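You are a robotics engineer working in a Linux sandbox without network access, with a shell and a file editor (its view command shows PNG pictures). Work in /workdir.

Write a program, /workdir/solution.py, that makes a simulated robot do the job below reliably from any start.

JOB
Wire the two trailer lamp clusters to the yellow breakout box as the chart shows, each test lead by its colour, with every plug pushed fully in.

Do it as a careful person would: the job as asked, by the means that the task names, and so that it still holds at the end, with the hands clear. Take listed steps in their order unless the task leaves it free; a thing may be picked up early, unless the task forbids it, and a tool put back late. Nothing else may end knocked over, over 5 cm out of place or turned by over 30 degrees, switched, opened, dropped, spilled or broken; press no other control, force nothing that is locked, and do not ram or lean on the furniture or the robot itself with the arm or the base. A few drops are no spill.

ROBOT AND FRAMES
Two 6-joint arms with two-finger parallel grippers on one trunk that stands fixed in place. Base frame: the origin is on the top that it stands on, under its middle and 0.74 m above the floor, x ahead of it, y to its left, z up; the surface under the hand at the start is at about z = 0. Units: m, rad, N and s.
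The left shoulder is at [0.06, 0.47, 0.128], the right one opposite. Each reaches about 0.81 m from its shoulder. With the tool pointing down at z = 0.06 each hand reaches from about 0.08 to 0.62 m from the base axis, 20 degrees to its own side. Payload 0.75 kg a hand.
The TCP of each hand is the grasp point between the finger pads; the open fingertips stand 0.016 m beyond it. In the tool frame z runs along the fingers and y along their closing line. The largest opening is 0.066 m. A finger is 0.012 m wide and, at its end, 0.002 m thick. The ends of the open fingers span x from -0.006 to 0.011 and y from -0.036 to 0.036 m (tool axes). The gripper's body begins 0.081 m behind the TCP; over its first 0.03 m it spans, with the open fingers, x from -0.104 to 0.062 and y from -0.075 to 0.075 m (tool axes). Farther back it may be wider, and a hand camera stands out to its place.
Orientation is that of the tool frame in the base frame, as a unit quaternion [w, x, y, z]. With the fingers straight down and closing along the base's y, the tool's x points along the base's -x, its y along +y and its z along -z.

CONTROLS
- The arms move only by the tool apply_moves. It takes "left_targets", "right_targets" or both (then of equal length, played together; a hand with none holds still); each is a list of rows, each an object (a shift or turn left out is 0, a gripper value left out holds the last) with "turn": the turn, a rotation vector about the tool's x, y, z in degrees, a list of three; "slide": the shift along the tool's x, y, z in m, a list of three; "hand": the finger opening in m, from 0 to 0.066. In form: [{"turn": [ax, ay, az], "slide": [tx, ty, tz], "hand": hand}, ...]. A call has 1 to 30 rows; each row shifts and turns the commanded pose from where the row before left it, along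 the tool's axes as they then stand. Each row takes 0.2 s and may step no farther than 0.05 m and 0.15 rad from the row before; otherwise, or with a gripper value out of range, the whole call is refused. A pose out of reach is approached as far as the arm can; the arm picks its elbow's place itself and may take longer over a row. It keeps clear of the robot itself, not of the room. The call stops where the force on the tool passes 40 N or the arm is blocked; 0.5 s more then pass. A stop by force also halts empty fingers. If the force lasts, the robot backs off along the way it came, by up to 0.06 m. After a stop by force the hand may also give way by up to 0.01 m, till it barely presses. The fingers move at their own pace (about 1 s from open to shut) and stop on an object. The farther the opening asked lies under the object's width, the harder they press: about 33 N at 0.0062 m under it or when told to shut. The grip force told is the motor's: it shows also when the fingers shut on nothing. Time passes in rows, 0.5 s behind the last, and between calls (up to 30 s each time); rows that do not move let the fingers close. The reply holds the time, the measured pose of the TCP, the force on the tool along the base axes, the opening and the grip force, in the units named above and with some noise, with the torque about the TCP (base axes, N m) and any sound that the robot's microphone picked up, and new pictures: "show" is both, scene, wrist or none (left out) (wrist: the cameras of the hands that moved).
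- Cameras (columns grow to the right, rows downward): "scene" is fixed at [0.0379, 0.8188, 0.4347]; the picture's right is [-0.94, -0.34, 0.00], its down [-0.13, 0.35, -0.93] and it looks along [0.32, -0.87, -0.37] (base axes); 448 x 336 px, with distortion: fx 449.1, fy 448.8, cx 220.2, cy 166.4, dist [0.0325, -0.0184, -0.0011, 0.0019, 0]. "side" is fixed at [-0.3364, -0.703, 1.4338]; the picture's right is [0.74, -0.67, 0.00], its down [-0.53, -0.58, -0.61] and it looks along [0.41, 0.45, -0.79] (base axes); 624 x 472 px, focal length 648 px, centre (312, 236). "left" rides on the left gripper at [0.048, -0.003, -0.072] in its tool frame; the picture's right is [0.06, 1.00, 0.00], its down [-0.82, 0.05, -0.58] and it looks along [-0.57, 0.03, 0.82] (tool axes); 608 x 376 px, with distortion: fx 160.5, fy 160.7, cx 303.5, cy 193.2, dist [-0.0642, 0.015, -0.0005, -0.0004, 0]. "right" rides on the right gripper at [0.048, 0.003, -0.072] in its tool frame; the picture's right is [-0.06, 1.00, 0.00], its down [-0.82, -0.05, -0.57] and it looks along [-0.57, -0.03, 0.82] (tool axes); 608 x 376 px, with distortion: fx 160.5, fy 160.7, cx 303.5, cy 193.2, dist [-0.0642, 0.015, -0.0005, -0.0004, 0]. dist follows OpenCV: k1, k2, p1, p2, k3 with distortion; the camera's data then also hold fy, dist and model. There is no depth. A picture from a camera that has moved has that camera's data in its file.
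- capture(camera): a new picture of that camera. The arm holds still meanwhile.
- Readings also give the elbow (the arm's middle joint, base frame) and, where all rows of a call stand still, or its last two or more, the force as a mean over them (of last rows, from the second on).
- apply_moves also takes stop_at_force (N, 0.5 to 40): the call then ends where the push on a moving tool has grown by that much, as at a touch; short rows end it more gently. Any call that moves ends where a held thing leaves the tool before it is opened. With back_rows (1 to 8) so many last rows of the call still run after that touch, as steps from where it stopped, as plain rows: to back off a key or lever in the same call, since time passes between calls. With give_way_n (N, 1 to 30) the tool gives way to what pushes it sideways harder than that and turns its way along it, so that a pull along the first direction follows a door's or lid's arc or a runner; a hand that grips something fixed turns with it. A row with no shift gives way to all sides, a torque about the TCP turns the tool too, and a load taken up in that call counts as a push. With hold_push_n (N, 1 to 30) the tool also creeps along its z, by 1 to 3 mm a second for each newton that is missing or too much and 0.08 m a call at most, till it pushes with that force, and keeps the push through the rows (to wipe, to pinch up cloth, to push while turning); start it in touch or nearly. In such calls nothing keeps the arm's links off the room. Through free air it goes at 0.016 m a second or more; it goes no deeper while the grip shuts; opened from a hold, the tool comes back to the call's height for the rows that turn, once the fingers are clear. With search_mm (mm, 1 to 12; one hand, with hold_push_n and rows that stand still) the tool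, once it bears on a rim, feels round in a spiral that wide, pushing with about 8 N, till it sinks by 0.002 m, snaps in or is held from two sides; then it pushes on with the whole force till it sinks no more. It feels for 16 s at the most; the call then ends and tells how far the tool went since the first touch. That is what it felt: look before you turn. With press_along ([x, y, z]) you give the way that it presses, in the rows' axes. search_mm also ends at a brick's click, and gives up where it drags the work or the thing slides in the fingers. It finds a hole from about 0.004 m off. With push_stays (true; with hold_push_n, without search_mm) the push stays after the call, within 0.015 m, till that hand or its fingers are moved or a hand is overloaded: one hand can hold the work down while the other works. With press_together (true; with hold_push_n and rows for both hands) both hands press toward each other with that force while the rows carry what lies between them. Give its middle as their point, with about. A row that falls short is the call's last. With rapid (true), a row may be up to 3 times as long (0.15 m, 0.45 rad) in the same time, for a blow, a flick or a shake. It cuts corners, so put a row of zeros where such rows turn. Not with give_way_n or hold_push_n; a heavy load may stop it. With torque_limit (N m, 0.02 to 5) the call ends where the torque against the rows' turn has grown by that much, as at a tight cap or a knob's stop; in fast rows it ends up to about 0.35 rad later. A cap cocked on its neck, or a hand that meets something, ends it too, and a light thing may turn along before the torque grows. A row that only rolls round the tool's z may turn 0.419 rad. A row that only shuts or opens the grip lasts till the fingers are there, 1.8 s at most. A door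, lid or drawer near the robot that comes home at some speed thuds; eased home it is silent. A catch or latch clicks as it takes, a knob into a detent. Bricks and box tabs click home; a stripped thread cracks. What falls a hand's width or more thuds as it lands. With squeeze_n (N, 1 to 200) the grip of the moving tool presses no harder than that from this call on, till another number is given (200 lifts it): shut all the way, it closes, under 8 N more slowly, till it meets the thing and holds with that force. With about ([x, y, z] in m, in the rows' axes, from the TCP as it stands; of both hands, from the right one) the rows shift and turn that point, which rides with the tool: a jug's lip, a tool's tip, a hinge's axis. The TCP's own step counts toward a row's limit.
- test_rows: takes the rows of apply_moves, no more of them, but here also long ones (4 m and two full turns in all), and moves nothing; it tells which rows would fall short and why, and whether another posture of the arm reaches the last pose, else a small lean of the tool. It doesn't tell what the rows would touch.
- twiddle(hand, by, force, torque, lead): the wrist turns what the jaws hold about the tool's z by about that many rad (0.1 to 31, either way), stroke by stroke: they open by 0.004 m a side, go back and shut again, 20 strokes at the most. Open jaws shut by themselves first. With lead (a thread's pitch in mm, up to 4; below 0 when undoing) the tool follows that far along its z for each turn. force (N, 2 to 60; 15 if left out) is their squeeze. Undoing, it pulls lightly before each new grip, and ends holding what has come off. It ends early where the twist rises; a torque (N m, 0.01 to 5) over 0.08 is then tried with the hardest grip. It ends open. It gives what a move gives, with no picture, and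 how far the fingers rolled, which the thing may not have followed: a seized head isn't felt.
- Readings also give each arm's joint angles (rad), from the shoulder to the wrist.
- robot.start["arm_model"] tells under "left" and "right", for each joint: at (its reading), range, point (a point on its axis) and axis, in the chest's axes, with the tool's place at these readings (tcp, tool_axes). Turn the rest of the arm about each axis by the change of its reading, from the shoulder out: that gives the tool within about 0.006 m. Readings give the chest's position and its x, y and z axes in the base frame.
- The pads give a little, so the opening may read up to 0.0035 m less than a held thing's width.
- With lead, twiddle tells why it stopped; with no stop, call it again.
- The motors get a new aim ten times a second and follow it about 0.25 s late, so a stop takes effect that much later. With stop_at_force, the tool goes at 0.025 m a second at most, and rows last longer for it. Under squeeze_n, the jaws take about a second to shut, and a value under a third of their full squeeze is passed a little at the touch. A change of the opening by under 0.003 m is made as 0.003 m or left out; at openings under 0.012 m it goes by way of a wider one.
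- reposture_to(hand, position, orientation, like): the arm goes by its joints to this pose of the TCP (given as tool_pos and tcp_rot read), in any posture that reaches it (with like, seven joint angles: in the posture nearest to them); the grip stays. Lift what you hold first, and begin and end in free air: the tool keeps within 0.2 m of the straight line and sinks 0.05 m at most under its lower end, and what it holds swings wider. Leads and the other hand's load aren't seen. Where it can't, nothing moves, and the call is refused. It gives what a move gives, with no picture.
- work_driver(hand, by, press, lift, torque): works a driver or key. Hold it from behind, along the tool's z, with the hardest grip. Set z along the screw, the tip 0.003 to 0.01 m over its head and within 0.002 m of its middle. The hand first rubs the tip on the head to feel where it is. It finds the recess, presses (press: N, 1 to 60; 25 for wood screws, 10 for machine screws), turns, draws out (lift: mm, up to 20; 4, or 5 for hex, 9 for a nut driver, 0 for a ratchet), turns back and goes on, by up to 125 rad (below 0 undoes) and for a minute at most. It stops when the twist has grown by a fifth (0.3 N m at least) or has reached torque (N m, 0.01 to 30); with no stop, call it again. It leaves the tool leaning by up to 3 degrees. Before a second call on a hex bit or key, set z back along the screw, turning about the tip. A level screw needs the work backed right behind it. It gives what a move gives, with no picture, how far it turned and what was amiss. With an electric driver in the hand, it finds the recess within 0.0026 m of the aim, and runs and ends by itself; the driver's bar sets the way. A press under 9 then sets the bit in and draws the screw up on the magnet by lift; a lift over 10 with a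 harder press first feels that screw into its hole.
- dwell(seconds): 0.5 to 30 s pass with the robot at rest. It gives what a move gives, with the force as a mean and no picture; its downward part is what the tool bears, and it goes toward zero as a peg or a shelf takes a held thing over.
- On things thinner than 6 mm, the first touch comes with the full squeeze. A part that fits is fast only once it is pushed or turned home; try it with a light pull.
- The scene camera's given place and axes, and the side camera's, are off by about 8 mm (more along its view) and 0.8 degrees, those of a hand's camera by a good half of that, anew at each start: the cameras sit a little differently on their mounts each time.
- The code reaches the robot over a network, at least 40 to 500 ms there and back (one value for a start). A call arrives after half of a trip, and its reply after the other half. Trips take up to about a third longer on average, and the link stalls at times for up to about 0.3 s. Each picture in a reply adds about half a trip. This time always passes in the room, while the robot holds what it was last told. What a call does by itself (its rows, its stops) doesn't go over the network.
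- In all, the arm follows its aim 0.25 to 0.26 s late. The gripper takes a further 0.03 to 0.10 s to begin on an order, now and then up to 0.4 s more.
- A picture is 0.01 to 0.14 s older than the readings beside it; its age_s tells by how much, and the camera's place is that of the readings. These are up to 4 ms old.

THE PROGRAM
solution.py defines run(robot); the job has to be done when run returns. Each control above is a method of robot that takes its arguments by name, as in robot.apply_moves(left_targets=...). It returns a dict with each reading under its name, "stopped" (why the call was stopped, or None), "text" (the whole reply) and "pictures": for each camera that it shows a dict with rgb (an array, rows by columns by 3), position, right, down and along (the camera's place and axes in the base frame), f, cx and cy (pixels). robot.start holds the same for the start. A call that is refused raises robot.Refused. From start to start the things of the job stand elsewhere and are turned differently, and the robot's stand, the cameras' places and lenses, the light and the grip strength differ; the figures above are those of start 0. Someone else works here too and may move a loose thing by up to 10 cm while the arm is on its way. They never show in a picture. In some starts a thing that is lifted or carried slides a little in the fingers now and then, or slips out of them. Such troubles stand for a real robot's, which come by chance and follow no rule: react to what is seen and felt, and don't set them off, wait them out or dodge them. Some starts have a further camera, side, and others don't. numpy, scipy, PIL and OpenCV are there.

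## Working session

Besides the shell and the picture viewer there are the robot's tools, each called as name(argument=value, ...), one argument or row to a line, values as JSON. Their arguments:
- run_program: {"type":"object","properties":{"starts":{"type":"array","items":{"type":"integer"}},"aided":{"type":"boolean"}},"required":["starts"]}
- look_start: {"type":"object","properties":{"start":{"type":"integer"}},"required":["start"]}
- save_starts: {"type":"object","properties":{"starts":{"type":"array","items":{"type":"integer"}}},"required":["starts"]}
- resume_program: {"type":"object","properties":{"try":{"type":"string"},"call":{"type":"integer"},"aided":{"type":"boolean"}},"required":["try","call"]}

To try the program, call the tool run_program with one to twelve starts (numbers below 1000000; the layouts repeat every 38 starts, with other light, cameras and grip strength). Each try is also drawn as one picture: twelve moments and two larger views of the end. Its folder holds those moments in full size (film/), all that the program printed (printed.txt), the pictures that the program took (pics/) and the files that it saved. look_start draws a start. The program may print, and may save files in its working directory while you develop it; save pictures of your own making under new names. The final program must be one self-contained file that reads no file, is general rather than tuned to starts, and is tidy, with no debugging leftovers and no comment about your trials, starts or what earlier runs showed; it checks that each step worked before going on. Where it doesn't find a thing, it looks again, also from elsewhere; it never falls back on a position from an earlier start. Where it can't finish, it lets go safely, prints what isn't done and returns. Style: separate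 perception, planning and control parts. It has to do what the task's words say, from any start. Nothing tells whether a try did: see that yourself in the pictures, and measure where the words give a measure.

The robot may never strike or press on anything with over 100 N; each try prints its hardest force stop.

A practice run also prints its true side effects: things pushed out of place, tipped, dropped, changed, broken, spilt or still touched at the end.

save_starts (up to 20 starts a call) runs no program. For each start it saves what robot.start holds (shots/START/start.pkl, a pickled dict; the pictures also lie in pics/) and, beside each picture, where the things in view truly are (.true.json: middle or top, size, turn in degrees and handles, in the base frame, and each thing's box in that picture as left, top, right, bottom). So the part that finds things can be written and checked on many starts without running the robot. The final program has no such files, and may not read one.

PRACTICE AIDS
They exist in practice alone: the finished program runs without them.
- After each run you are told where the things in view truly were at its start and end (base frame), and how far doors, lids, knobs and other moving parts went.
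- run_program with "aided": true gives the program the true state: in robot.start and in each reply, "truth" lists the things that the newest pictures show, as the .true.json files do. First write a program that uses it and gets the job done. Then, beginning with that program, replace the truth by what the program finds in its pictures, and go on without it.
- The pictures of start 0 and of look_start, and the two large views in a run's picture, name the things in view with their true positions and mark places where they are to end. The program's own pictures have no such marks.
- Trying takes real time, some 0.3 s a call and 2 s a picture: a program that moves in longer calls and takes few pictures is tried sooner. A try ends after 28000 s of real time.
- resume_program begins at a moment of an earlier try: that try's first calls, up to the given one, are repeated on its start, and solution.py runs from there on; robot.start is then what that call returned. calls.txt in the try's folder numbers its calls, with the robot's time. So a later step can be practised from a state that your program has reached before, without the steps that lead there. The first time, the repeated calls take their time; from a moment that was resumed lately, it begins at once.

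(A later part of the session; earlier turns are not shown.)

```bash
cd /workdir/dev; cat src/6_plan.py src/7_control.py
```

```text
# ======================================================================================
# Planning: grips, and which plug goes where next
# ======================================================================================

NARROW_OPEN = 24 * MM
CORD_LENGTH = 0.38
HEEL_HEIGHT = 2 * MM
HOVER = 60 * MM

# The two rolls about its pin, toward the arm's own side, between which a plug is wriggled in; the first is the approach's.
WRIGGLES = np.array([(0, 24), (0, -24), (10, 32), (18, 38)]) * DEG


def gripper_points(opening):
    """Points on the outside of the fingers, their rail and the bracket above it (tool frame)."""
    fingers = [(16, 0, 10, 2.5), (-3, -7, 14, 11.5), (-22, -14, 18, 20.5), (-40, -21, 22, 29.5), (-60, -28, 28, 35.5)]
    body = [(-66, -26, 26, 75), (-95, -26, 26, 75), (-81, -42, 62, 22), (-95, -104, -70, 24), (-130, -104, -70, 24)]
    sections = [(z, x0, x1, half + opening / MM / 2) for z, x0, x1, half in fingers] + body
    return np.array([(x, y, z) for z, x0, x1, half in sections
                     for x in np.linspace(x0, x1, 3) for y in np.linspace(-half, half, 5)]) * MM


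@dataclass(frozen=True)
class Grip:
    """How the fingers take a plug by its sides: leaning forward, turned from its axis, and how far behind its middle."""

    tilt: float
    twist: float
    back: float

    def on(self, plug_frame):
        """The tool's pose for a plug that lies so."""
        rotation = tilted(self.tilt, self.twist)
        heel = turn([0, 0, self.twist]) @ [-5 * MM, 0, HEEL_HEIGHT - HALF_WIDTH] - [self.back, 0, 0]
        return plug_frame @ pose(rotation, heel - rotation @ FINGER_HEEL)

    @property
    def opening(self):
        return NARROW_OPEN + 20 * MM * abs(np.sin(self.twist))

    @property
    def widths(self):
        """The openings between which the fingers stop if they hold the plug and nothing else."""
        return (2.5 * MM, 13.3 * MM) if self.back else (10 * MM, 13.3 * MM)

    @property
    def shut(self):
        """The grip once the closing fingers have turned the plug in line with them."""
        return replace(self, twist=np.pi * round(self.twist / np.pi))


def list_grips(tilts, twists, backs):
    return [Grip(tilt * DEG, twist * DEG, back * MM) for back, twist, tilt in product(backs, twists, tilts)]


SEATING_GRIPS = list_grips((30, 38), (0, 20, -20, 40, -40), (0,))
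SHIFTING_GRIPS = list_grips((30, 15, 45, 0), (0, 20, -20, 40, -40, 180, 150, -150), (0, 18))


def backed(tool, distance):
    """A tool pose drawn back along its fingers."""
    return moved(tool, -distance * tool[:3, 2])


def rolled(plug_frame, roll):
    """A plug's pose rolled about its pin; a positive roll leans the hand to the left."""
    return plug_frame @ pose(turn([-roll, 0, 0]))


def clearance(points, boxes):
    """The least distance of any of the points from any of the boxes (frame, low, high)."""
    gaps = [1.0]
    for frame, low, high in boxes:
        local = apply(inverse(frame), points)
        gaps.append(np.linalg.norm(np.maximum(0, np.maximum(low - local, local - high)), axis=-1).min())
    return min(gaps)


def cord_path(first, second):
    """Roughly where a lead's cord lies between its plugs' poses, seen from above."""
    ends = [apply(frame, [-25 * MM, 0, 0])[:2] for frame in (first, second)]
    t = np.linspace(0, 1, 60)[:, None]
    for handle in np.arange(0.02, 0.3, 0.01):
        path = (ends[0] * (1 - t) ** 3 + 3 * (ends[0] - handle * first[:2, 0]) * (1 - t) ** 2 * t
                + 3 * (ends[1] - handle * second[:2, 0]) * (1 - t) * t ** 2 + ends[1] * t ** 3)
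        if np.linalg.norm(np.diff(path, axis=0), axis=1).sum() > CORD_LENGTH - 0.02:
            break
    return path


def in_shadow(seat, place):
    """Whether a plug at this place on the bench would lie beneath one that is seated so."""
    x, y, _ = apply(inverse(seat), [*place, 0])
    return x > -50 * MM and abs(y) < 22 * MM


@dataclass
class Step:
    """Pick a plug up with an arm and seat it in a socket or, if there is none, lay it down at a spot."""

    plug: Plug
    arm: object
    grip: Grip
    cost: float
    socket: tuple = None
    rolls: np.ndarray = None
    spot: np.ndarray = None


class Scene:
    """What is known of the units, the seated plugs and the loose ones, and of the steps that failed."""

    def __init__(self):
        self.units = make_units()
        self.seated = set()
        self.plugs, self.benches, self.failures = [], [], []

    def seat(self, socket):
        return self.units[socket[0]].seat(socket[1])

    def open_sockets(self, colour):
        return [socket for socket in CHART[colour] if socket not in self.seated]

    def obstacles(self, margin=0.0, without=None):
        """Boxes (frame, low, high) round the units and the seated plugs."""
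        boxes = [(unit.frame, unit.low, unit.high) for name, unit in self.units.items() if name != without]
        boxes += [(self.seat(socket), np.array([-25, -7, -7]) * MM, np.array([13, 7, 7]) * MM) for socket in self.seated]
        return [(frame, low - margin, high + margin) for frame, low, high in boxes]

    def failed_grips(self, plug):
        """The grips of the steps that failed with this plug where it lies now."""
        return [step.grip for step in self.failures
                if step.plug.colour == plug.colour and np.linalg.norm(step.plug.place - plug.place) < 25 * MM]

    def trust(self, plug):
        """A plug's score, lowered where it was tried in vain and beyond the lamps, where other things stand."""
        aside = not self.units["right"].frame[1, 3] - 0.135 < plug.place[1] < self.units["left"].frame[1, 3] + 0.2
        return plug.score - 0.2 * aside - min(0.04 * len(self.failed_grips(plug)), 0.2) * (plug.score < 0.7)

    def take_in(self, found):
        """Keeps the likeliest of the plugs found, as many of each colour as are still loose."""
        self.plugs = []
        for colour in CHART:
            likely = [plug for plug in distinct([p for p in found if p.colour == colour]) if self.trust(plug) > 0.47]
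            self.plugs += sorted(likely, key=self.trust, reverse=True)[:len(self.open_sockets(colour))]

    def busy_share(self, points, ignore=None):
        """The share of the points (rows of them) at which the nearest view shows something other than bench."""
        middle = points.reshape(-1, 3).mean(0)
        codes = np.full(points.shape[:-1], UNSEEN)
        for bench in sorted(self.benches, key=lambda b: np.linalg.norm(b.eye[:2] - middle[:2])):
            codes = np.where(codes == UNSEEN, bench.codes_at(points), codes)
            if np.all(codes != UNSEEN):
                break
        return np.mean(np.where(codes == UNSEEN, 0.1, (codes != BENCH) & (codes != CODE.get(ignore))))

    def clutter(self, plug):
        """How much of the room that the fingers need at a plug is taken by other leads."""
        return self.busy_share(apply(plug.frame, patch(range(-18, 15), range(-14, 15), 6)), ignore=plug.colour)


class Planner:
    def __init__(self, scene, arms):
        self.scene, self.arms = scene, arms

    def can_grip(self, arm, plug_frame, grip, slack=LEAST_SLACK):
        tool, outline = grip.on(plug_frame), gripper_points(grip.opening)
        if abs(wrap(heading(plug_frame) + grip.twist)) > 105 * DEG:
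            return False
        points = np.vstack([apply(backed(tool, back), outline) for back in (0, 0.02, 0.04, HOVER)])
        if clearance(points, self.scene.obstacles()) < 3 * MM:
            return False
        return arm.model.reaches(tool, slack) and arm.model.reaches(backed(tool, HOVER), slack)

    def rolls_for(self, arm, socket, grip):
        """The rolls between which an arm can wriggle a plug into a socket, or None."""
        seat, outline = self.scene.seat(socket), gripper_points(2 * HALF_WIDTH)
        others = self.scene.obstacles(without=socket[0])
        for rolls in WRIGGLES * arm.side:
            tools = [grip.shut.on(rolled(seat, roll)) for roll in rolls]
            if all(arm.model.reaches(tool, 22 * MM) and clearance(apply(tool, outline), others) > 2 * MM for tool in tools):
                return rolls
        return None

    def untried(self, grips, plug):
        """The grips, with those that failed on this plug put last."""
        return sorted(grips, key=self.scene.failed_grips(plug).count)

    @staticmethod
    def strain(goal, mate):
        """The cost of dragging a lead's other plug along."""
        return 0.0 if mate is None else 25 * max(0.0, np.linalg.norm((goal - mate)[:2, 3]) - 0.27)

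    def burden(self, colour):
        """The cost of the loose plugs that a lead's cord would lie over once it is wired."""
        path = cord_path(*(self.scene.seat(socket) for socket in CHART[colour]))
        gaps = [np.linalg.norm(path - plug.place, axis=1).min() for plug in self.scene.plugs if plug.colour != colour]
        return sum(2 * np.clip(2 - gap / 0.018, 0, 1) for gap in gaps)

    def seating(self, plug, socket, mate):
        """The step that seats a plug at once, if one arm reaches both it and the socket."""
        seat = self.scene.seat(socket)
        arms = sorted(self.arms, key=lambda arm: np.linalg.norm(arm.model.shoulder - seat[:3, 3]))
        for grip, arm in product(self.untried(SEATING_GRIPS, plug), arms):
            rolls = self.rolls_for(arm, socket, grip) if self.can_grip(arm, plug.frame, grip) else None
            if rolls is not None:
                buried = sum(in_shadow(seat, other.place) for other in self.scene.plugs if other is not plug)
                return Step(plug, arm, grip, self.strain(seat, mate) + 6 * buried + abs(grip.twist) + abs(rolls[0]), socket, rolls)
        return None

    def spots(self, yaw, seat, mate):
        """Places (cost, pose) to lay a plug on its way to a seat, best first."""
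        front = min(unit.frame[0, 3] for unit in self.scene.units.values())
        middle = self.scene.units["box"].frame[1, 3]
        zone = patch(range(-44, 33, 2), range(-20, 21, 2), 0)
        spots = []
        for x, y in product(front - np.arange(0.085, 0.22, 0.015), middle + np.arange(-0.3, 0.3, 0.01)):
            spot = flat(x, y, yaw, HALF_WIDTH)
            cost = 25 * self.scene.busy_share(apply(spot, zone)) + 5 * abs(x - front + 0.11) + 3 * abs(y - seat[1, 3])
            if mate is not None:
                cost += 2 * self.strain(spot, mate) + 3 * (abs(y - mate[1, 3]) < 0.04)
            spots.append((cost, spot))
        return sorted(spots, key=lambda spot: spot[0])

    def shifting(self, plug, socket, mate):
        """The step that lays a plug on a free spot from which it can be seated, even if its cord turns it somewhat."""
        seaters = [(arm, grip) for arm in self.arms for grip in SEATING_GRIPS[:2] if self.rolls_for(arm, socket, grip) is not None]
        grips = product(self.untried(SHIFTING_GRIPS, plug), self.arms)
        grip, arm = next(((grip, arm) for grip, arm in grips if self.can_grip(arm, plug.frame, grip)), (None, None))
        if grip is None or not seaters:
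            return None
        seater, seating_grip = seaters[0]
        yaw = np.sign(heading(plug.frame)) * 80 * DEG if grip.shut.twist else 0.0
        for cost, spot in self.spots(yaw, self.scene.seat(socket), mate):
            turned = (spot @ flat(0, 0, change) for change in (-30 * DEG, 30 * DEG))
            if np.linalg.norm(spot[:2, 3] - plug.place) > 0.03 and self.can_grip(arm, spot, grip.shut, 25 * MM) \
                    and all(seater.model.reaches(seating_grip.on(frame)) for frame in turned):
                return Step(plug, arm, grip, 3 + cost, spot=spot)
        return None

    def steps_for(self, colour):
        """The possible next steps with a lead. Its cord stays uncrossed if its left plug goes to its left socket."""
        scene = self.scene
        plugs = sorted((plug for plug in scene.plugs if plug.colour == colour), key=lambda plug: plug.place[1])
        sockets = sorted(scene.open_sockets(colour), key=lambda socket: scene.seat(socket)[1, 3])
        ends = [scene.seat(socket) for socket in CHART[colour] if socket in scene.seated]
        for plan in (self.seating, self.shifting):
            steps = []
            for (i, plug), (j, socket) in product(enumerate(plugs), enumerate(sockets)):
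                mate = next(iter(ends + [other.frame for other in plugs if other is not plug]), None)
                step = plan(plug, socket, mate)
                if step:
                    step.cost += 20 * scene.clutter(plug) + 2 * len(scene.failed_grips(plug)) + 1.5 * (len(plugs) == 2 and i != j)
                    steps.append(step)
            if steps:
                break
        return steps

    def next_step(self, current):
        """The cheapest step; the lead that is in hand at present is preferred."""
        steps = []
        for colour in CHART:
            begun = len(self.scene.open_sockets(colour)) < 2
            for step in self.steps_for(colour):
                step.cost += -4 if colour == current else -1 if begun else self.burden(colour)
                steps.append(step)
        return min(steps, key=lambda step: step.cost, default=None)


# ======================================================================================
# Control
# ======================================================================================

ROW_SHIFT, ROW_TURN = 0.04, 0.13


class Mishap(Exception):
    """A step did not work out."""


def between(first, last):
    """Poses at a row's distance from each other, on the straight way from one pose to another."""
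    gap = difference(last, first)
    count = int(max(np.linalg.norm(gap[:3]) / ROW_SHIFT, np.linalg.norm(gap[3:]) / ROW_TURN)) + 1
    return [moved(first, gap[:3] * share, gap[3:] * share) for share in np.arange(1, count + 1) / count]


class Arm:
    """An arm's latest state. Readings and commands are in the motors' terms; tool is the true pose."""

    def __init__(self, start, name):
        self.name, self.side = name, 1 if name == "left" else -1
        picture = start["pictures"][name]
        self.model, self.lens = ArmModel(start, name), Lens(picture)
        self.update(start)
        axes = Rotation.from_matrix(np.transpose([picture["right"], picture["down"], picture["along"]]))
        self.mount = inverse(self.reading) @ pose(axes.as_matrix(), picture["position"])
        self.command, self.adrift, self.view = self.reading, True, None

    def update(self, reply):
        rotation = Rotation.from_quat(np.roll(reply[self.name + "_tcp_rot"], -1))
        self.reading = pose(rotation.as_matrix(), reply[self.name + "_tool_pos"])
        self.joints = np.array(reply[self.name + "_joint angles"])[MOVING_JOINTS]
        self.opening = reply[self.name + "_gripper_width"]

    @property
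    def tool(self):
        return self.model.corrected(self.reading, self.model.sensitivity(self.joints, self.reading))

    @property
    def held_back(self):
        """Whether the tool trails its command by more than friction and weight account for."""
        lag = difference(self.command, self.reading)
        return np.linalg.norm(lag[:2]) > 17 * MM or lag[2] > 32 * MM or np.linalg.norm(lag[3:]) > 6 * DEG

    def way_through(self, goals):
        """Commands, a row apart and all within reach, that take the tool through these true poses."""
        way = [self.command]
        for goal in goals:
            last = self.model.within_reach(self.model.reading_for(goal, self.joints))
            way += [self.model.within_reach(command) for command in between(way[-1], last)]
        return way[1:]

    def rows_through(self, commands):
        """Rows that take the command in straight lines through these poses."""
        rows = []
        for goal in commands:
            for command in between(self.command, goal):
                shift, spin = difference(command, self.command).reshape(2, 3) @ self.command[:3, :3]
                rows.append({"slide": shift.tolist(), "turn": (spin / DEG).tolist()})
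                self.command = command
        return rows


class Rig:
    """Moves the arms and keeps their state."""

    def __init__(self, robot):
        self.robot = robot
        self.arms = [Arm(robot.start, name) for name in ("left", "right")]
        self.heard = ""

    def call(self, control, moving, **arguments):
        """Makes a call and takes in its reply. If it ends early, the moving arms' commands are no longer known exactly."""
        try:
            reply = control(**arguments)
        except self.robot.Refused as refusal:
            trouble = f"a move was refused: {refusal}"
        else:
            trouble = reply["stopped"] or "out of reach" in reply["text"] and "a pose was out of reach"
            self.heard += str(reply.get("heard", ""))
            for arm in self.arms:
                arm.update(reply)
                if arm.name in reply.get("pictures", {}):
                    arm.view = View(arm, reply["pictures"][arm.name]["rgb"])
        if trouble:
            for arm in moving:
                arm.command, arm.adrift = arm.reading, True
            raise Mishap(trouble)

    def anchor(self, arm, goal):
        """Goes to a pose by the joints, which ties the command to a known pose."""
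        arm.command = arm.model.within_reach(arm.model.reading_for(goal, arm.joints))
        orientation = np.roll(Rotation.from_matrix(arm.command[:3, :3]).as_quat(), 1)
        self.call(self.robot.reposture_to, [arm], hand=arm.name, position=arm.command[:3, 3].tolist(),
                  orientation=orientation.tolist(), like=list(self.robot.start[arm.name + "_joint angles"]))
        arm.adrift = False

    def drive(self, commands, opening=None, look=False):
        """Takes each arm's command through its poses; opening is given to all of them at the start."""
        rows = {arm: arm.rows_through(way) or [{}] for arm, way in commands.items()}
        length = max(len(each) for each in rows.values())
        if look and length > 1:
            length += 1
        for each in rows.values():
            each.extend({} for _ in range(length - len(each)))
            if opening is not None:
                each[0]["hand"] = float(opening)
        for first in range(0, length, 30):
            targets = {arm.name + "_targets": each[first:first + 30] for arm, each in rows.items()}
            self.call(self.robot.apply_moves, rows, show="wrist" if look and first + 30 >= length else "none", **targets)

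    def move(self, goals, **options):
        """Takes each arm's tool through true poses, to within the joints' friction."""
        self.drive({arm: arm.way_through(poses) for arm, poses in goals.items()}, **options)

    def carry(self, arm, goals, look=False):
        """Moves like that in short stages, and ends where a cord holds the arm back."""
        way, stage = arm.way_through(goals), []
        for command in way:
            stage.append(command)
            if command is way[-1] or np.linalg.norm((command - arm.command)[:3, 3]) > 0.025:
                self.drive({arm: stage}, look=look and command is way[-1])
                stage = []
                if arm.held_back:
                    raise Mishap("a cord is caught")

    def steer(self, arm, point, places, rotation=None):
        """Takes a point of the tool through places, making up at each for what it missed the one before by.

        The joints' friction stays the same only while they keep moving one way, so the tool must already
        have come along this line. The first step also makes up for what it misses a rotation by."""
        for place in places:
            tool = arm.tool
            goal = tool[:3, :3] if rotation is None else rotation
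            gap, rotation = difference(pose(goal, place - goal @ point), tool), None
            self.drive({arm: [moved(arm.command, gap[:3], gap[3:])]})

    def set_opening(self, arm, opening):
        self.drive({arm: []}, opening=opening)


class Push:
    """Presses a point of the tool along a direction with a chosen force, by leading the soft joints that far."""

    def __init__(self, rig, arm, point, direction):
        self.rig, self.arm, self.point, self.direction = rig, arm, point, direction
        self.rotation, self.start = arm.tool[:3, :3], apply(arm.tool, point)
        self.lead = np.linalg.solve(arm.model.forward(arm.joints)[1], difference(arm.command, arm.reading))

    @property
    def advance(self):
        return (apply(self.arm.tool, self.point) - self.start) @ self.direction

    def press(self, force, roll=0.0):
        """Presses from where the point has got to, with the tool rolled about the line of the push."""
        arm, model = self.arm, self.arm.model
        rotation = turn(-roll * self.direction) @ self.rotation
        lever = rotation @ self.point
        goal = pose(rotation, self.start + self.advance * self.direction - lever)
        joints = model.solve(model.reading_for(goal, arm.joints), arm.joints)
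        if joints is None:
            raise Mishap("the socket is out of reach")
        self.rig.drive({arm: [model.forward(joints + self.lead + model.give(joints, force * self.direction, lever))[0]]})
```

```bash
cd /workdir/dev; cat src/8_job.py; cat hooks.py
```

```text
# ======================================================================================
# The work: looking
# ======================================================================================

CLEAR_HEIGHT = 0.095

# Views of the bench: distance before the box, lean of the fingers (degrees), distance of each hand from the middle, height.
BENCH_VIEWS = ((0.125, 30, 0.125, 0.2), (0.17, 8, 0.17, 0.2), (0.24, 0, 0.22, 0.2), (0.14, 15, 0.27, 0.19),
               (0.13, 15, 0.11, 0.16), (0.29, -5, 0.13, 0.2))


def note(*words):
    pass


def raised(arm):
    """The tool's pose drawn back along its fingers till it clears the plugs and cords."""
    tool = arm.tool
    return backed(tool, max(0.0, CLEAR_HEIGHT - tool[2, 3]) / max(0.5, -tool[2, 2]))


def parked(arm):
    return pose(tilted(5 * DEG), [0.24, 0.02 + 0.41 * arm.side, 0.26])


def facing(unit, left, back=0.085, roll=0.0):
    """The tool's pose for a close look at a unit's face, at a distance to the left of its middle."""
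    return unit.frame @ pose(turn([-roll, 0, 0]) @ tilted(45 * DEG), [-back, left, 0.115])


class Lookout:
    """Takes the hands' cameras where they have to look, and keeps the scene up to date."""

    def __init__(self, rig, scene):
        self.rig, self.scene, self.arms = rig, scene, rig.arms

    def look_from(self, goals):
        self.rig.move({arm: [raised(arm), goal] for arm, goal in zip(self.arms, goals)}, opening=WIDE_OPEN, look=True)
        return [arm.view for arm in self.arms]

    def calibrate_cameras(self):
        """Finds where the cameras sit on the hands, from how they see the fingers."""
        for arm in self.arms:
            self.rig.anchor(arm, pose(tilted(0), [0.24, 0.24 * arm.side, 0.22]))
        fits = {arm: [] for arm in self.arms}
        for x, y in ((0.22, 0.225), (0.2, 0.17), (0.25, 0.2)):
            shots = {arm: [] for arm in self.arms}
            for opening in (WIDE_OPEN, NARROW_OPEN):
                self.rig.move({arm: [pose(tilted(-25 * DEG), [x, 0.025 + y * arm.side, 0.12])] for arm in self.arms}, opening=opening)
                self.rig.drive({arm: [] for arm in self.arms}, look=True)
                for arm in self.arms:
                    shots[arm].append((arm.opening, arm.view.rgb))
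            for arm in self.arms:
                fits[arm].append(fit_mount(arm.lens, arm.mount, shots[arm]))
                note("mount", arm.name, fits[arm][-1][1])
            best = {arm: max(fits[arm], key=lambda fit: fit[1]) for arm in self.arms}
            if all(agreement > 0.8 for _, agreement in best.values()):
                break
        for arm in self.arms:
            arm.mount = best[arm][0]

    def first_sightings(self, x, y):
        """Looks for the units anywhere ahead. Returns the views and what they show, or None if a unit is missing."""
        units, sightings = self.scene.units, []
        views = self.look_from([pose(tilted(45 * DEG), [x, y + 0.13 * arm.side, 0.15]) for arm in self.arms])
        for view in views:
            for unit in (units["box"], units[view.arm.name]):
                _, in_camera = search_face(view, unit, rolls=(-6, -3, 0, 3, 6), rise=40)
                seen = sight_marks(view, unit, in_camera, 8, least=0.6)
                note("search", view.arm.name, unit.name, len(seen), (view.camera @ in_camera)[:3, 3])
                if len(seen) >= 4:
                    unit.frame = flat(*(view.camera @ in_camera)[:2, 3])
                    sightings += seen
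        if {s.unit.name for s in sightings} != set(units) or len({id(s.view) for s in sightings}) < 2:
            return None
        return views, sightings

    def close_views(self):
        """Close views of all sockets."""
        left, box, right = (self.scene.units[name] for name in ("left", "box", "right"))
        return self.look_from([facing(left, 0), facing(box, -0.08)]) + self.look_from([facing(box, 0.05), facing(right, 0)])

    def survey(self):
        """Finds the units, and from them the errors of the arms' readings."""
        for x, y in ((0.29, 0.035), (0.26, 0.09), (0.26, -0.02), (0.31, 0.05)):
            first = self.first_sightings(x, y)
            if first is None:
                continue
            calibrate(first[1])
            views = first[0] + self.close_views()
            for reach in (12, 4):
                sightings = [s for view, unit in product(views, self.scene.units.values())
                             for s in sight_marks(view, unit, inverse(view.camera) @ unit.frame, reach)]
                calibrate(sightings or first[1])
            misfits = np.array([np.linalg.norm(s.view.project(apply(s.unit.frame, s.point)) - s.pixel) for s in sightings])
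            note("calibrated", len(sightings), np.sum(misfits < 0.8), [(*u.frame[:2, 3], heading(u.frame) / DEG) for u in self.scene.units.values()])
            if np.sum(misfits < 0.8) > max(50, 0.85 * len(misfits)):
                return
            for arm in self.arms:
                arm.model.errors = 0 * arm.model.errors
        raise Mishap("the box and the lamp clusters were not found")

    def follow_units(self, views):
        """Checks that the units still stand where they did, and looks for those that don't."""
        scene = self.scene
        for unit in scene.units.values():
            counts = [track_unit(view, unit, unit.frame, 10, [0.004, 0.004, 0.002, 0.03], scene.seated)[1] for view in views]
            if sum(counts) >= 2:
                continue
            middle = scene.units["box"].frame[:3, 3]
            for back in (0.2, 0.16):
                goals = [pose(tilted(45 * DEG), [middle[0] - back, middle[1] + 0.13 * arm.side, 0.16]) for arm in self.arms]
                found = (find_moved_unit(view, unit, scene.seated) for view in self.look_from(goals))
                frame = next((frame for frame in found if frame is not None), None)
                note("refind", unit.name, counts, None if frame is None else (frame - unit.frame)[:2, 3] / MM)
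                if frame is not None:
                    unit.frame = flat(*frame[:2, 3], heading(frame))
                    break

    def find_plugs(self):
        """Looks at the bench from more and more places, till all loose plugs are seen well."""
        scene = self.scene
        scene.benches, found = [], []
        for index, (back, tilt, spread, height) in enumerate(BENCH_VIEWS):
            x, y = scene.units["box"].frame[:2, 3]
            views = self.look_from([pose(tilted(tilt * DEG), [x - back, y + spread * arm.side, height]) for arm in self.arms])
            if index == 0:
                self.follow_units(views)
            for view in views:
                bench = BenchView(view, scene.obstacles(3 * MM))
                scene.benches.append(bench)
                found += [plug for colour in CHART if scene.open_sockets(colour) for plug in bench.plugs(colour)]
            scene.take_in(found)
            if index > 0 and sum(plug.score > 0.62 for plug in scene.plugs) + len(scene.seated) == len(COLOUR_OF):
                break
        note("plugs", index + 1, [(p.colour[:3], *np.round(p.place * 100), round(heading(p.frame) / DEG), p.score) for p in scene.plugs])

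    def check_sockets(self):
        """Reopens each socket whose ring is in plain view, for no plug is in it."""
        for view, unit in product(self.close_views(), self.scene.units.values()):
            for sighting in sight_marks(view, unit, inverse(view.camera) @ unit.frame, 4, least=0.85):
                if sighting.mark[0] == "ring":
                    note("EMPTY", unit.name, sighting.mark)
                    self.scene.seated.discard((unit.name, sighting.mark[1]))


# ======================================================================================
# The work: handling a plug
# ======================================================================================

# Where the pin is aimed, left of and above the socket's middle, at each try.
AIMS = np.array([(0, 0), (0, 0), (0, 2), (0, -2), (2, 0), (-2, 0)]) * MM

# The force of each stroke of the wriggling. Turning the pin breaks its friction, so this stays below what slides a unit.
STROKE_FORCES = np.r_[6, 6, np.linspace(8, 14, 13), [14] * 9]


class Handling:
    """Carries out one step."""

    def __init__(self, rig, planner, step):
        self.rig, self.planner, self.scene, self.step = rig, planner, planner.scene, step
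        self.arm, self.grip, self.plug = step.arm, step.grip, step.plug
        self.holding = False

    def perform(self):
        try:
            self.hover()
            self.pick()
            if self.step.socket:
                self.seat()
            else:
                self.lay(self.step.spot, run_up=0.08, move=self.rig.carry)
        finally:
            self.finish()

    def finish(self):
        """Leaves the hand empty and clear, laying a plug that it still holds back where it came from."""
        try:
            if self.holding and self.arm.opening > self.grip.widths[0]:
                spot = self.plug.frame @ flat(-0.03, 0, self.grip.twist - self.grip.shut.twist)
                self.lay(spot, run_up=0.02, move=lambda arm, goals: self.rig.move({arm: goals}))
        finally:
            if self.arm.opening < NARROW_OPEN - 4 * MM:
                self.rig.set_opening(self.arm, NARROW_OPEN)
            self.rig.carry(self.arm, [raised(self.arm)])

    def hover(self):
        """Goes to just over the plug and finds it anew from there."""
        arm = self.arm
        goals = {other: [parked(other)] for other in self.rig.arms if other is not arm}
        for _ in range(4):
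            above = backed(self.grip.on(self.plug.frame), HOVER)
            self.rig.move({**goals, arm: [backed(above, 0.03), above]}, look=True)
            seen = BenchView(arm.view, self.scene.obstacles(3 * MM)).find_again(self.plug)
            note("hover", seen and (seen.score, (seen.place - self.plug.place) / MM, wrap(heading(seen.frame) - heading(self.plug.frame)) / DEG))
            if seen is None or not self.planner.can_grip(arm, seen.frame, self.grip, 0.8 * LEAST_SLACK):
                break
            gap, self.plug, goals = difference(seen.frame, self.plug.frame), seen, {}
            if np.linalg.norm(gap[:3]) < 12 * MM and abs(gap[5]) < 12 * DEG:
                return
        raise Mishap(f"the {self.plug.colour} plug was not where it could be gripped")

    def pick(self):
        """Comes down with the fingers together, so that no other cord gets between them, and opens them just over the plug."""
        arm, rig = self.arm, self.rig
        height = (2 + 2 * (len(self.scene.failed_grips(self.plug)) % 2)) * MM
        tool = moved(self.grip.on(self.plug.frame), [0, 0, height])
        heel, upward = apply(tool, FINGER_HEEL), tool[:3, 2] / tool[2, 2]
        rig.move({arm: [backed(tool, HOVER - 5 * MM)]}, opening=2 * MM)
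        rig.move({arm: [backed(tool, 0.04)]})
        rig.steer(arm, FINGER_HEEL, [heel + rise * MM * upward for rise in (21, 13)])
        rig.set_opening(arm, self.grip.opening)
        rig.steer(arm, FINGER_HEEL, [heel + rise * MM * upward for rise in (6, 0)])
        short = apply(arm.tool, FINGER_HEEL) - heel
        note("down", short / MM)
        rig.drive({arm: [moved(arm.command, [0, 0, max(short[2], 0) + MM])]})
        rig.set_opening(arm, 0.0)
        note("grip", arm.opening / MM)
        if not self.grip.widths[0] < arm.opening < self.grip.widths[1]:
            raise Mishap(f"the grip on the {self.plug.colour} plug is not clean")
        self.holding = True

    def arc_to(self, goal):
        """Poses that lift the plug and take it to a goal, high enough that its cord sweeps no other lead along."""
        start = raised(self.arm)
        gap = difference(goal, start)
        top = moved(start, gap[:3] / 2, gap[3:] / 2)
        top[2, 3] = np.clip(0.07 + 0.45 * np.linalg.norm(gap[:2]), top[2, 3], 0.17)
        return [start, top, goal]

    def lay(self, spot, run_up, move):
        """Lays the plug down going forward, so that its cord trails straight behind it."""
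        arm = self.arm
        tool = moved(self.grip.shut.on(spot), [0, 0, 3 * MM])
        slope = np.array([0, 0, 0.06]) - run_up * spot[:3, 0]
        move(arm, self.arc_to(moved(tool, slope)) + [moved(tool, 0.35 * slope)])
        self.rig.steer(arm, np.zeros(3), [tool[:3, 3] + share * slope for share in (0.15, 0)])
        self.rig.set_opening(arm, NARROW_OPEN)
        self.holding = False

    def check_hold(self, unit, left):
        """Looks at the plug against the bench before its socket. Returns its pose in the tool's frame."""
        arm, held = self.arm, inverse(self.grip.shut.on(np.eye(4)))
        for aside in (0, 0.03):
            self.rig.carry(arm, self.arc_to(unit.frame @ pose(tilted(5 * DEG), [-0.14, left + aside * arm.side, 0.1])), look=True)
            shift = measure_hold(arm.view, self.plug.colour, held)
            note("hold", arm.opening / MM, None if shift is None else shift / MM)
            if shift is not None and arm.opening > self.grip.widths[0] and -7 * MM < shift[0] < 8 * MM and abs(shift[1]) < 5 * MM:
                return held @ pose(place=[shift[0], 0, shift[1]])
        raise Mishap(f"the {self.plug.colour} plug is not held well")

    def sight_unit(self, unit, left):
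        """The pose of the socket's unit as this arm sees it from close by."""
        arm = self.arm
        for aside, back in ((0, 0.085), (0.025, 0.1)):
            self.rig.carry(arm, [facing(unit, left + aside * arm.side, back, self.step.rolls[0])], look=True)
            frame, agreed = track_unit(arm.view, unit, unit.frame, 10, [0.01, 0.01, 0.002, 0.05], self.scene.seated)
            note("locate", agreed, (frame - unit.frame)[:3, 3] / MM, (heading(frame) - heading(unit.frame)) / DEG)
            if agreed >= 3:
                unit.frame = flat(*frame[:2, 3], heading(frame))
                return frame
        raise Mishap(f"the {unit.name} unit was not where it had been")

    def aim(self, unit, frame, held, offset):
        """Steers the pin's tip to the socket's mouth. Returns where that is."""
        arm, rig, tip = self.arm, self.rig, apply(held, PIN_TIP)
        socket, way = unit.sockets[self.step.socket[1]], frame[:3, :3] @ [1, 0, -0.15]
        touching = rolled(frame @ pose(place=socket - PIN_TIP), self.step.rolls[0]) @ inverse(held)
        rig.carry(arm, [moved(touching, -0.05 * way), moved(touching, -0.023 * way)], look=True)
        found, agreed = track_unit(arm.view, unit, frame, 5, [0.001, 0.002, 0.002, 0.002], self.scene.seated)
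        note("near", agreed, (found - frame)[:3, 3] / MM)
        mouth = apply(found, socket + [0, *offset])
        rig.steer(arm, tip, [mouth - back * MM * way for back in (15, 10, 6.5)], touching[:3, :3])
        for back in (4, 3.5, 3, 2.5):
            rig.steer(arm, tip, [mouth - back * MM * way])
            error = apply(arm.tool, tip) - mouth
            error -= error @ frame[:3, 0] * way
            if np.linalg.norm(error) < 0.7 * MM:
                break
        note("aim", back, error / MM, difference(arm.tool, touching)[3:] / DEG)
        rig.steer(arm, tip, [mouth + MM * way])
        return mouth

    def push_home(self, tip, direction, mouth):
        """Wriggles the pin in till the plug snaps home. If it doesn't, draws it out again and returns False."""
        push = Push(self.rig, self.arm, tip, direction)
        depth = (push.start - mouth) @ direction
        strokes = [(3, 0), (6, 0)] + [(force, (index + 1) % 2) for index, force in enumerate(STROKE_FORCES)]
        stroke = self.step.rolls[1] - self.step.rolls[0]
        self.rig.heard = ""
        trace = [f"{depth / MM:.1f}"]  # note
        for index, (force, side) in enumerate(strokes):
            push.press(force, side * stroke)
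            trace.append(f"{force:.0f}:{(depth + push.advance) / MM:.1f}")  # note
            if "snap" in self.rig.heard:
                note("push", " ".join(trace), "SNAP")
                push.press(-2, side * stroke)
                return True
            if depth + push.advance > PIN + 5 * MM or index >= 3 and (depth + push.advance < 2.5 * MM or push.advance < MM):
                break
        note("push", " ".join(trace), "MISS")
        for index, force in enumerate(STROKE_FORCES):
            if depth + push.advance < 2.5 * MM:
                break
            push.press(-force - 2, (index + 1) % 2 * stroke)
        return "snap" in self.rig.heard

    def seat(self):
        arm, socket = self.arm, self.step.socket
        unit = self.scene.units[socket[0]]
        left = unit.sockets[socket[1]][1]
        for offset in AIMS:
            held = self.check_hold(unit, left)
            frame = self.sight_unit(unit, left)
            mouth = self.aim(unit, frame, held, offset)
            if self.push_home(apply(held, PIN_TIP), frame[:3, 0], mouth):
                self.holding = False
                self.scene.seated.add(socket)
                return
            self.rig.carry(arm, [moved(arm.tool, [0, 0, 5 * MM] - 0.035 * frame[:3, 0])])
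        raise Mishap(f"the {self.plug.colour} plug did not go into its socket")


# ======================================================================================
# The work: the whole job
# ======================================================================================

MOST_STEPS = 40


class Job:
    def __init__(self, robot):
        self.rig, self.scene = Rig(robot), Scene()
        self.arms = self.rig.arms
        self.planner, self.lookout = Planner(self.scene, self.arms), Lookout(self.rig, self.scene)
        self.current = None

    @property
    def done(self):
        return len(self.scene.seated) == len(COLOUR_OF)

    def recover(self):
        """Ties the command of each arm that was stopped to a known pose again."""
        for arm in self.arms:
            if arm.adrift:
                self.rig.move({arm: [raised(arm)]})
                self.rig.anchor(arm, moved(arm.tool, [0, 0, 0.04]))

    def next_plug(self):
        """Moves one plug. Returns False if there is none that can be moved."""
        self.lookout.find_plugs()
        step = self.planner.next_step(self.current)
        if step is None:
            return False
        self.current = step.plug.colour
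        note("STEP", self.current, step.arm.name, step.socket, step.plug.place, heading(step.plug.frame) / DEG, (step.grip.tilt / DEG, step.grip.twist / DEG, step.grip.back), step.rolls / DEG if step.socket else step.spot[:2, 3], step.cost, self.scene.clutter(step.plug))
        try:
            Handling(self.rig, self.planner, step).perform()
        except Mishap:
            self.scene.failures.append(step)
            raise
        return True

    def wire(self):
        idle = 0
        for _ in range(MOST_STEPS):
            try:
                self.recover()
                if self.done:
                    self.lookout.check_sockets()
                if self.done or idle == 2:
                    return
                idle = 0 if self.next_plug() else idle + 1
            except Mishap as mishap:
                note("MISHAP", mishap)
                print(f"Trying anew: {mishap}.")

    def work(self):
        try:
            self.lookout.calibrate_cameras()
            self.lookout.survey()
            self.wire()
            self.rig.move({arm: [raised(arm), parked(arm)] for arm in self.arms}, opening=WIDE_OPEN)
        except Mishap as mishap:
            print(f"Stopped: {mishap}.")
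        for socket, colour in COLOUR_OF.items():
            if socket not in self.scene.seated:
                print(f"Not done: no {colour} plug is seated in {socket[1]} of the {socket[0]} unit.")


def run(robot):
    Job(robot).work()




# ---- dev hooks
import pickle as _pk, time as _time
_LOG=[]; _NOTES=[]; _N=[0]; _JOB=[None]; _T=[0]
def _fmt(w):
    if isinstance(w,(float,np.floating)): return '%.3g'%w
    if isinstance(w,(np.ndarray,list,tuple)): return '('+','.join(_fmt(x) for x in w)+')'
    return str(w)
def note(*words):
    _NOTES.append((_N[0],_T[0],[str(w) if isinstance(w,Exception) else w for w in words])); open('notes.txt','a').write('%d t%.0f '%(_N[0],_T[0])+' '.join(_fmt(w) for w in words)+'\n')
class _Spy:
    def __init__(s,r): s._r=r; s.start=r.start; s.Refused=r.Refused; _LOG.append(dict(name='start',reply=r.start))
    def __getattr__(s,name):
        def call(**kw):
            r=getattr(s._r,name)(**kw); _N[0]+=1; _T[0]=r.get('time_s',_T[0])
            e=dict(name=name,n=_N[0],kw={k:v for k,v in kw.items() if not k.endswith('targets')},reply={k:v for k,v in r.items() if k!='pictures'})
            e['pics']={c:cv2.imencode('.png',p['rgb'])[1] for c,p in r.get('pictures',{}).items()}
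            j=_JOB[0]
            if j: e['cmd']={a.name:a.command.copy() for a in j.arms}; e['units']={n:u.frame for n,u in j.scene.units.items()}; e['seated']=set(j.scene.seated); e['cal']={a.name:(a.mount,a.model.errors) for a in j.arms}
            _LOG.append(e)
            if r.get('heard') and 'snap' not in str(r['heard']): note('HEARD',r['heard'])
            if r.get('stopped'): note('STOPPED',r['stopped'])
            return r
        return call
_init=Job.__init__
def _init2(s,robot): _init(s,robot); _JOB[0]=s
Job.__init__=_init2
_run=run
def run(robot):
    t=_time.process_time()
    try: _run(_Spy(robot))
    finally:
        _pk.dump((_LOG,_NOTES),open('log2.pkl','wb'))
        c=lambda k:sum(n[2][0]==k for n in _NOTES)
        print('seated',len(_JOB[0].scene.seated),'steps',c('STEP'),'pushes',c('push'),'mishaps',c('MISHAP'),'calls',_N[0],'t',_T[0],'cpu %.0f'%(_time.process_time()-t))
def restore(robot,name,n):
    L,N=_pk.load(open(f'/workdir/runs/{name}/log2.pkl','rb')); e=[x for x in L if x.get('n')==n][0]; now=robot.start; robot.start=L[0].get('first',L[0]['reply'])
    if not robot.start['pictures']: robot.start=_pk.load(open('/workdir/runs/015_start2/log2.pkl','rb'))[0][0]['reply']
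    job=Job(robot); _N[0]=n; _LOG[0]['first']=robot.start
    for a in job.arms: a.update(now); a.mount,a.model.errors=e['cal'][a.name]; a.command=e['cmd'][a.name]
    for k,u in job.scene.units.items(): u.frame=e['units'][k]
    job.scene.seated=set(e['seated']); return job
def truth(*names): return [(t['name'][:3],np.round(np.array(t['centre'])*1e3).tolist(),t['yaw'],t['tilt']) for t in _LOG[-1]['reply'].get('truth',[]) if t['name'].split()[0] in names and t['name'].endswith('plug') and t['centre'][2]>0.02]
```

```bash
cd /workdir; ls runs | tail -20; cat runs/029_start9/notes.txt | cut -c1-260 | head -150
```

```text
015_start20
015_start9
016_start2
017_start2
018_start2
019_start2
020_start2
021_start2
022_start2
023_start2
024_start2
025_start2
026_start2
027_start2
028_start2
029_start2
029_start20
029_start9
030_start20
031_start2
6 t8 mount left 0.875
6 t8 mount right 0.882
7 t15 search left box 12 (0.449,0.0487,-8.33e-17)
7 t15 search left left 8 (0.449,0.252,0.002)
7 t15 search right box 12 (0.444,0.0468,-0.00573)
7 t15 search right right 7 (0.459,-0.157,-0.00108)
9 t32 calibrated 139 132 ((0.45,0.258,0.267),(0.451,0.0535,0.416),(0.464,-0.151,-7.53))
11 t42 plugs 2 ((yel,39,9,-19,0.797),(yel,40,14,-12,0.771),(blu,38,-9,5,0.842),(blu,38,-14,3,0.785),(bla,32,28,31,0.803),(bla,33,32,26,0.773),(bro,39,23,0,0.839),(bro,39,18,-4,0.836),(red,30,-16,-26,0.808),(red,28,-20,-27,0.789),(gre,40,-0,5,0.817),(gre,39,5,8
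11 t42 STEP yellow left (box,L) (0.386,0.088) -19 (30,0,0) (0,24) 2 0
12 t49 hover (0.866,(1,0.5),1)
19 t57 down (-0.36,-0.459,-0.238)
21 t59 grip 11.8
25 t64 hold 11.8 (-5.01,0.204)
27 t66 locate 11 (-0.248,0.00518,0.232) 0.0531
29 t69 near 0 (0,0,0)
33 t73 aim 4 (-0.00454,0.555,0.141) (0.153,-0.0105,-0.114)
38 t79 push -2.8 3:-2.6 6:-2.6 6:-2.5 6:-2.7 MISS
44 t85 hold 11.8 (-4.29,-0.571)
46 t88 locate 10 (0.325,-0.169,0.354) 0.0406
48 t90 near 0 (0,0,0)
52 t94 aim 4 (-0.00146,0.165,0.36) (-0.0179,0.0976,0.0349)
57 t100 push -1.8 3:-1.8 6:-1.7 6:-0.4 6:2.0 MISS
63 t106 hold 11.8 (-8.53,2.71)
64 t107 hold 11.8 None
70 t115 MISHAP the yellow plug is not held well
72 t124 plugs 2 ((yel,36,10,-14,0.812),(yel,40,14,-17,0.767),(blu,38,-9,4,0.841),(blu,38,-14,5,0.812),(bla,33,32,27,0.814),(bla,33,28,31,0.799),(bro,39,23,2,0.834),(bro,39,18,-3,0.826),(red,30,-16,-25,0.807),(red,28,-20,-26,0.782),(gre,40,-0,7,0.841),(gre,39,5
72 t124 STEP yellow left (left,TURN) (0.402,0.138) -17 (30,0,0) (0,-24) -4 0
73 t132 hover (0.859,(-0.5,0.5),-3)
80 t141 down (0.297,-0.442,0.076)
82 t143 grip 11.8
90 t150 hold 11.8 (-4.18,-1.03)
92 t153 locate 6 (1.22,-0.188,-0.502) 0.462
94 t156 near 1 (-0.00387,-0.309,0.217)
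100 t161 aim 3 (-0.00624,0.49,0.45) (0.153,0.0304,-0.0853)
105 t167 push -1.9 3:-1.8 6:-1.9 6:-1.6 6:-0.8 MISS
110 t172 hold 11.8 (-12.8,4.44)
111 t174 hold 11.8 (-9.65,2.72)
117 t182 MISHAP the yellow plug is not held well
119 t191 plugs 2 ((yel,37,10,-39,0.777),(yel,37,15,-39,0.772),(blu,38,-9,5,0.833),(blu,38,-14,5,0.798),(bla,33,32,26,0.818),(bla,33,28,29,0.78),(bro,39,23,0,0.839),(bro,39,18,-3,0.807),(red,30,-16,-26,0.809),(red,28,-20,-28,0.742),(gre,40,-0,8,0.819),(gre,39,5
119 t191 STEP yellow left (left,TURN) (0.373,0.15) -39 (30,0,0) (0,-24) -4 0
120 t198 hover (0.906,(1.5,-0.5),4)
127 t207 down (-0.0521,-0.586,1.13)
129 t209 grip 12
136 t216 hold 11.8 (-2.8,-2.87)
138 t219 locate 6 (-0.243,-0.341,-0.593) -0.0221
140 t222 near 1 (0.0506,0.308,0.117)
145 t226 aim 3.5 (-0.00476,0.386,-0.206) (-0.264,0.0266,-0.293)
151 t233 push -0.8 3:-0.8 6:-0.2 6:5.2 6:10.5 8:12.0 SNAP
157 t246 plugs 2 ((yel,36,10,-39,0.786),(blu,38,-9,5,0.842),(blu,38,-14,5,0.794),(bla,33,28,29,0.828),(bla,33,32,26,0.785),(bro,39,18,-2,0.853),(bro,39,23,0,0.845),(red,30,-16,-26,0.82),(red,28,-20,-27,0.78),(gre,40,-0,6,0.818),(gre,39,5,7,0.802))
157 t246 STEP yellow left (box,L) (0.365,0.099) -39 (30,20,0) (0,24) -1.65 0
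158 t254 hover (0.887,(1,0.5),0)
165 t262 down (-0.171,0.146,0.0379)
167 t264 grip 11.8
170 t268 hold 11.8 (-6.3,-3.18)
172 t271 locate 10 (-0.371,0.295,0.368) -0.133
174 t274 near 0 (0,0,0)
181 t280 aim 2.5 (0.00628,-0.955,-0.0413) (-0.0484,0.0988,-0.201)
189 t291 push -1.5 3:-1.5 6:-1.4 6:2.9 6:4.7 8:8.2 8:8.2 9:12.4 SNAP
198 t323 plugs 6 ((blu,38,-9,5,0.841),(blu,38,-14,6,0.829),(bla,33,32,26,0.791),(bla,15,42,-133,0.515),(bro,39,23,1,0.848),(bro,39,18,-4,0.835),(red,28,-20,-25,0.839),(red,30,-16,-27,0.826),(gre,40,-0,8,0.859),(gre,39,4,8,0.828))
198 t323 STEP black left (left,TAIL) (0.146,0.424) -133 (30,40,0) (0,-24) 1.19 0
200 t331 MISHAP a pose was out of reach
210 t364 plugs 6 ((blu,38,-9,5,0.841),(blu,38,-14,6,0.826),(bla,33,32,27,0.815),(bla,10,38,-151,0.509),(bro,39,17,-5,0.851),(bro,39,22,-1,0.844),(red,28,-20,-26,0.856),(red,30,-16,-26,0.814),(gre,40,-0,7,0.863),(gre,39,4,8,0.814))
210 t364 STEP black left (box,58L) (0.329,0.323) 27 (30,0,0) (0,-24) -0.395 0
211 t370 hover (0.878,(1,1.5),-1)
218 t378 down (0.92,-0.313,0.576)
220 t380 grip 11.8
229 t389 hold 11.8 None
230 t390 hold 11.8 (3.82,-3.86)
232 t393 locate 9 (-0.0297,0.0567,0.0515) 0.0979
234 t396 near 0 (0,0,0)
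241 t402 aim 2.5 (0.00203,-0.246,0.358) (-0.0466,0.214,0.218)
248 t411 push -0.5 3:4.7 6:6.1 6:10.8 6:14.5 8:15.3 8:18.7 SNAP
257 t444 plugs 6 ((blu,38,-9,4,0.839),(blu,38,-14,7,0.816),(bla,33,28,34,0.56),(bro,39,23,-1,0.832),(bro,39,18,-5,0.825),(red,28,-20,-26,0.84),(red,30,-16,-26,0.806),(gre,40,-0,8,0.845),(gre,39,4,8,0.821))
257 t444 STEP black left (left,TAIL) (0.329,0.278) 34 (30,0,0) (0,-24) 0.242 0.212
258 t450 hover None
259 t451 MISHAP the black plug was not where it could be gripped
265 t480 plugs 6 ((blu,38,-9,5,0.84),(blu,38,-14,6,0.818),(bla,33,28,34,0.577),(bro,39,23,0,0.849),(bro,39,18,-5,0.834),(red,28,-20,-25,0.836),(red,30,-16,-26,0.807),(gre,40,-0,6,0.837),(gre,39,4,7,0.825))
265 t480 STEP green right (right,TURN) (0.396,-0.0035) 6 (30,0,0) (-0,24) 2 0
266 t486 hover (0.914,(2.5,2),2)
273 t494 down (0.492,-0.0743,0.373)
275 t496 grip 11.8
283 t504 hold 11.8 (-3.85,-2.09)
285 t507 locate 6 (0.507,0.377,-0.027) -0.38
287 t509 near 1 (-0.0644,-0.806,-0.34)
291 t513 aim 4 (-0.0776,-0.558,0.0768) (0.0894,0.00598,0.173)
296 t519 push -2.7 3:-2.8 6:-2.8 6:-2.0 6:-1.5 MISS
302 t525 hold 11.8 (-7.73,2.13)
303 t526 hold 11.8 (-7.69,2.1)
309 t534 MISHAP the green plug is not held well
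315 t563 plugs 6 ((blu,38,-9,5,0.85),(blu,38,-14,5,0.83),(bla,33,28,34,0.553),(bro,39,23,-1,0.836),(bro,39,18,-5,0.834),(red,28,-20,-25,0.847),(red,30,-15,-26,0.819),(gre,37,-0,10,0.851),(gre,38,4,6,0.818))
315 t563 STEP green right (right,TURN) (0.366,-0.00472) 10 (30,0,0) (-0,24) -4 0
316 t569 hover (0.931,(-1.5,8.67e-16),-1)
323 t578 down (-0.58,0.134,-0.0964)
325 t580 grip 11.8
333 t587 hold 11.8 (-1.17,-1.15)
335 t590 locate 6 (-0.0238,-0.222,-0.142) 0.125
337 t593 near 1 (-0.0438,-0.203,-0.353)
341 t597 aim 4 (-0.0406,-0.297,0.31) (-0.0391,0.13,0.128)
346 t602 push -3.2 3:-3.3 6:-3.2 6:-2.8 6:-2.1 MISS
352 t608 hold 12 (-6.26,4.37)
354 t611 locate 6 (0.044,0.0247,-0.36) -0.0958
356 t614 near 2 (0.0163,0.0145,-0.139)
363 t621 aim 2.5 (0.00694,0.0501,-1.38) (0.367,0.688,-0.741)
368 t626 push -3.8 3:-3.7 6:-3.7 6:-2.2 6:0.7 MISS
374 t632 hold 12 (-10.1,5.18)
375 t634 hold 12 (-10.1,5.18)
381 t642 MISHAP the green plug is not held well
387 t669 plugs 6 ((blu,38,-9,4,0.832),(blu,38,-14,6,0.811),(bla,33,28,36,0.548),(bro,39,22,1,0.836),(bro,39,18,-5,0.818),(red,28,-20,-25,0.835),(red,30,-16,-26,0.82),(gre,35,3,3,0.847),(gre,33,-1,11,0.846))
387 t669 STEP green right (right,TURN) (0.332,-0.0115) 11 (30,0,0) (-0,24) -4 0
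388 t676 hover (0.939,(-0.5,1),0)
395 t684 down (-0.835,0.0387,-0.514)
397 t686 grip 11.8
405 t693 hold 11.8 (-1.43,0.173)
407 t696 locate 6 (-0.197,0.136,-0.28) 0.0475
409 t699 near 1 (-0.0236,-0.277,-0.153)
413 t702 aim 4 (-0.0078,-0.0567,0.1) (-0.0943,0.017,-0.071)
418 t708 push -2.9 3:-3.0 6:-3.0 6:-2.0 6:-1.1 MISS
424 t714 hold 12 (-6.29,5.29)
425 t716 hold 12 (-6.32,5.29)
431 t724 MISHAP the green plug is not held well
437 t752 plugs 6 ((blu,38,-9,5,0.841),(blu,38,-14,8,0.826),(bla,33,28,34,0.561),(bro,39,23,1,0.832),(bro,39,18,-6,0.821),(red,28,-20,-25,0.845),(red,30,-15,-26,0.816),(gre,30,-2,12,0.856),(gre,33,2,-4,0.829))
437 t752 STEP green right (right,TURN) (0.303,-0.0195) 12 (30,0,0) (-0,24) -4 0
438 t758 hover (0.938,(-0.5,3),0)
445 t766 down (-0.482,0.256,0.507)
447 t768 grip 11.8
455 t775 hold 11.8 (-2.42,-2.06)
457 t778 locate 6 (-0.127,0.0419,-0.271) 0.000457
459 t781 near 2 (-0.0137,-0.329,-0.0906)
463 t785 aim 4 (-0.000973,-0.00707,-0.133) (-0.0888,0.38,0.396)
477 t804 push -2.8 3:-2.9 6:-2.9 6:-1.6 6:3.5 8:4.7 8:4.8 9:5.7 10:6.5 10:7.3 10:8.0 11:8.9 12:9.4 12:10.3 SNAP
487 t835 plugs 6 ((blu,38,-9,6,0.828),(blu,38,-14,8,0.82),(bla,33,28,35,0.556),(bro,39,18,-5,0.825),(bro,39,23,1,0.822),(red,30,-16,-27,0.823),(red,28,-20,-25,0.805),(gre,33,1,53,0.856))
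487 t835 STEP green right (box,R) (0.333,0.0135) 53 (30,0,0) (-0,-24) -4 0
488 t841 hover (0.925,(-2,1),1)
495 t850 down (-0.695,0.496,-0.145)
497 t852 grip 11.8
500 t856 hold 11.8 (-2.66,-0.94)
502 t859 locate 3 (0.758,-0.445,-0.0822) 0.242
504 t862 near 2 (0.0118,0.126,-0.544)
511 t868 aim 2.5 (-0.0161,1.29,-0.992) (0.0168,0.183,0.153)
516 t874 push -3.4 3:-3.4 6:-3.4 6:-3.9 6:-3.3 MISS
521 t880 hold 11.8 (-2.6,-0.983)
523 t883 locate 4 (-0.522,-0.158,0.0521) -0.13
525 t885 near 2 (0.061,0.271,-0.408)
529 t889 aim 4 (-0.000335,0.0327,-0.259) (0.0241,-0.0673,0.289)
542 t907 push -1.8 3:-1.8 6:1.8 6:5.3 6:6.3 8:6.6 8:7.3 9:7.1 10:8.4 10:8.8 10:10.0 11:10.2 12:11.8 SNAP
547 t917 plugs 2 ((blu,38,-9,4,0.826),(blu,38,-14,6,0.779),(bla,31,29,53,0.841),(bro,39,23,0,0.846),(bro,39,18,-5,0.803),(red,30,-16,-25,0.822),(red,28,-20,-26,0.754))
547 t917 STEP black left (left,TAIL) (0.314,0.291) 53 (38,0,0) (0,-24) 1 0
548 t923 hover (0.843,(0,1.5),1)
555 t931 down (-0.314,-1.49,0.159)
557 t933 grip 11.8
```

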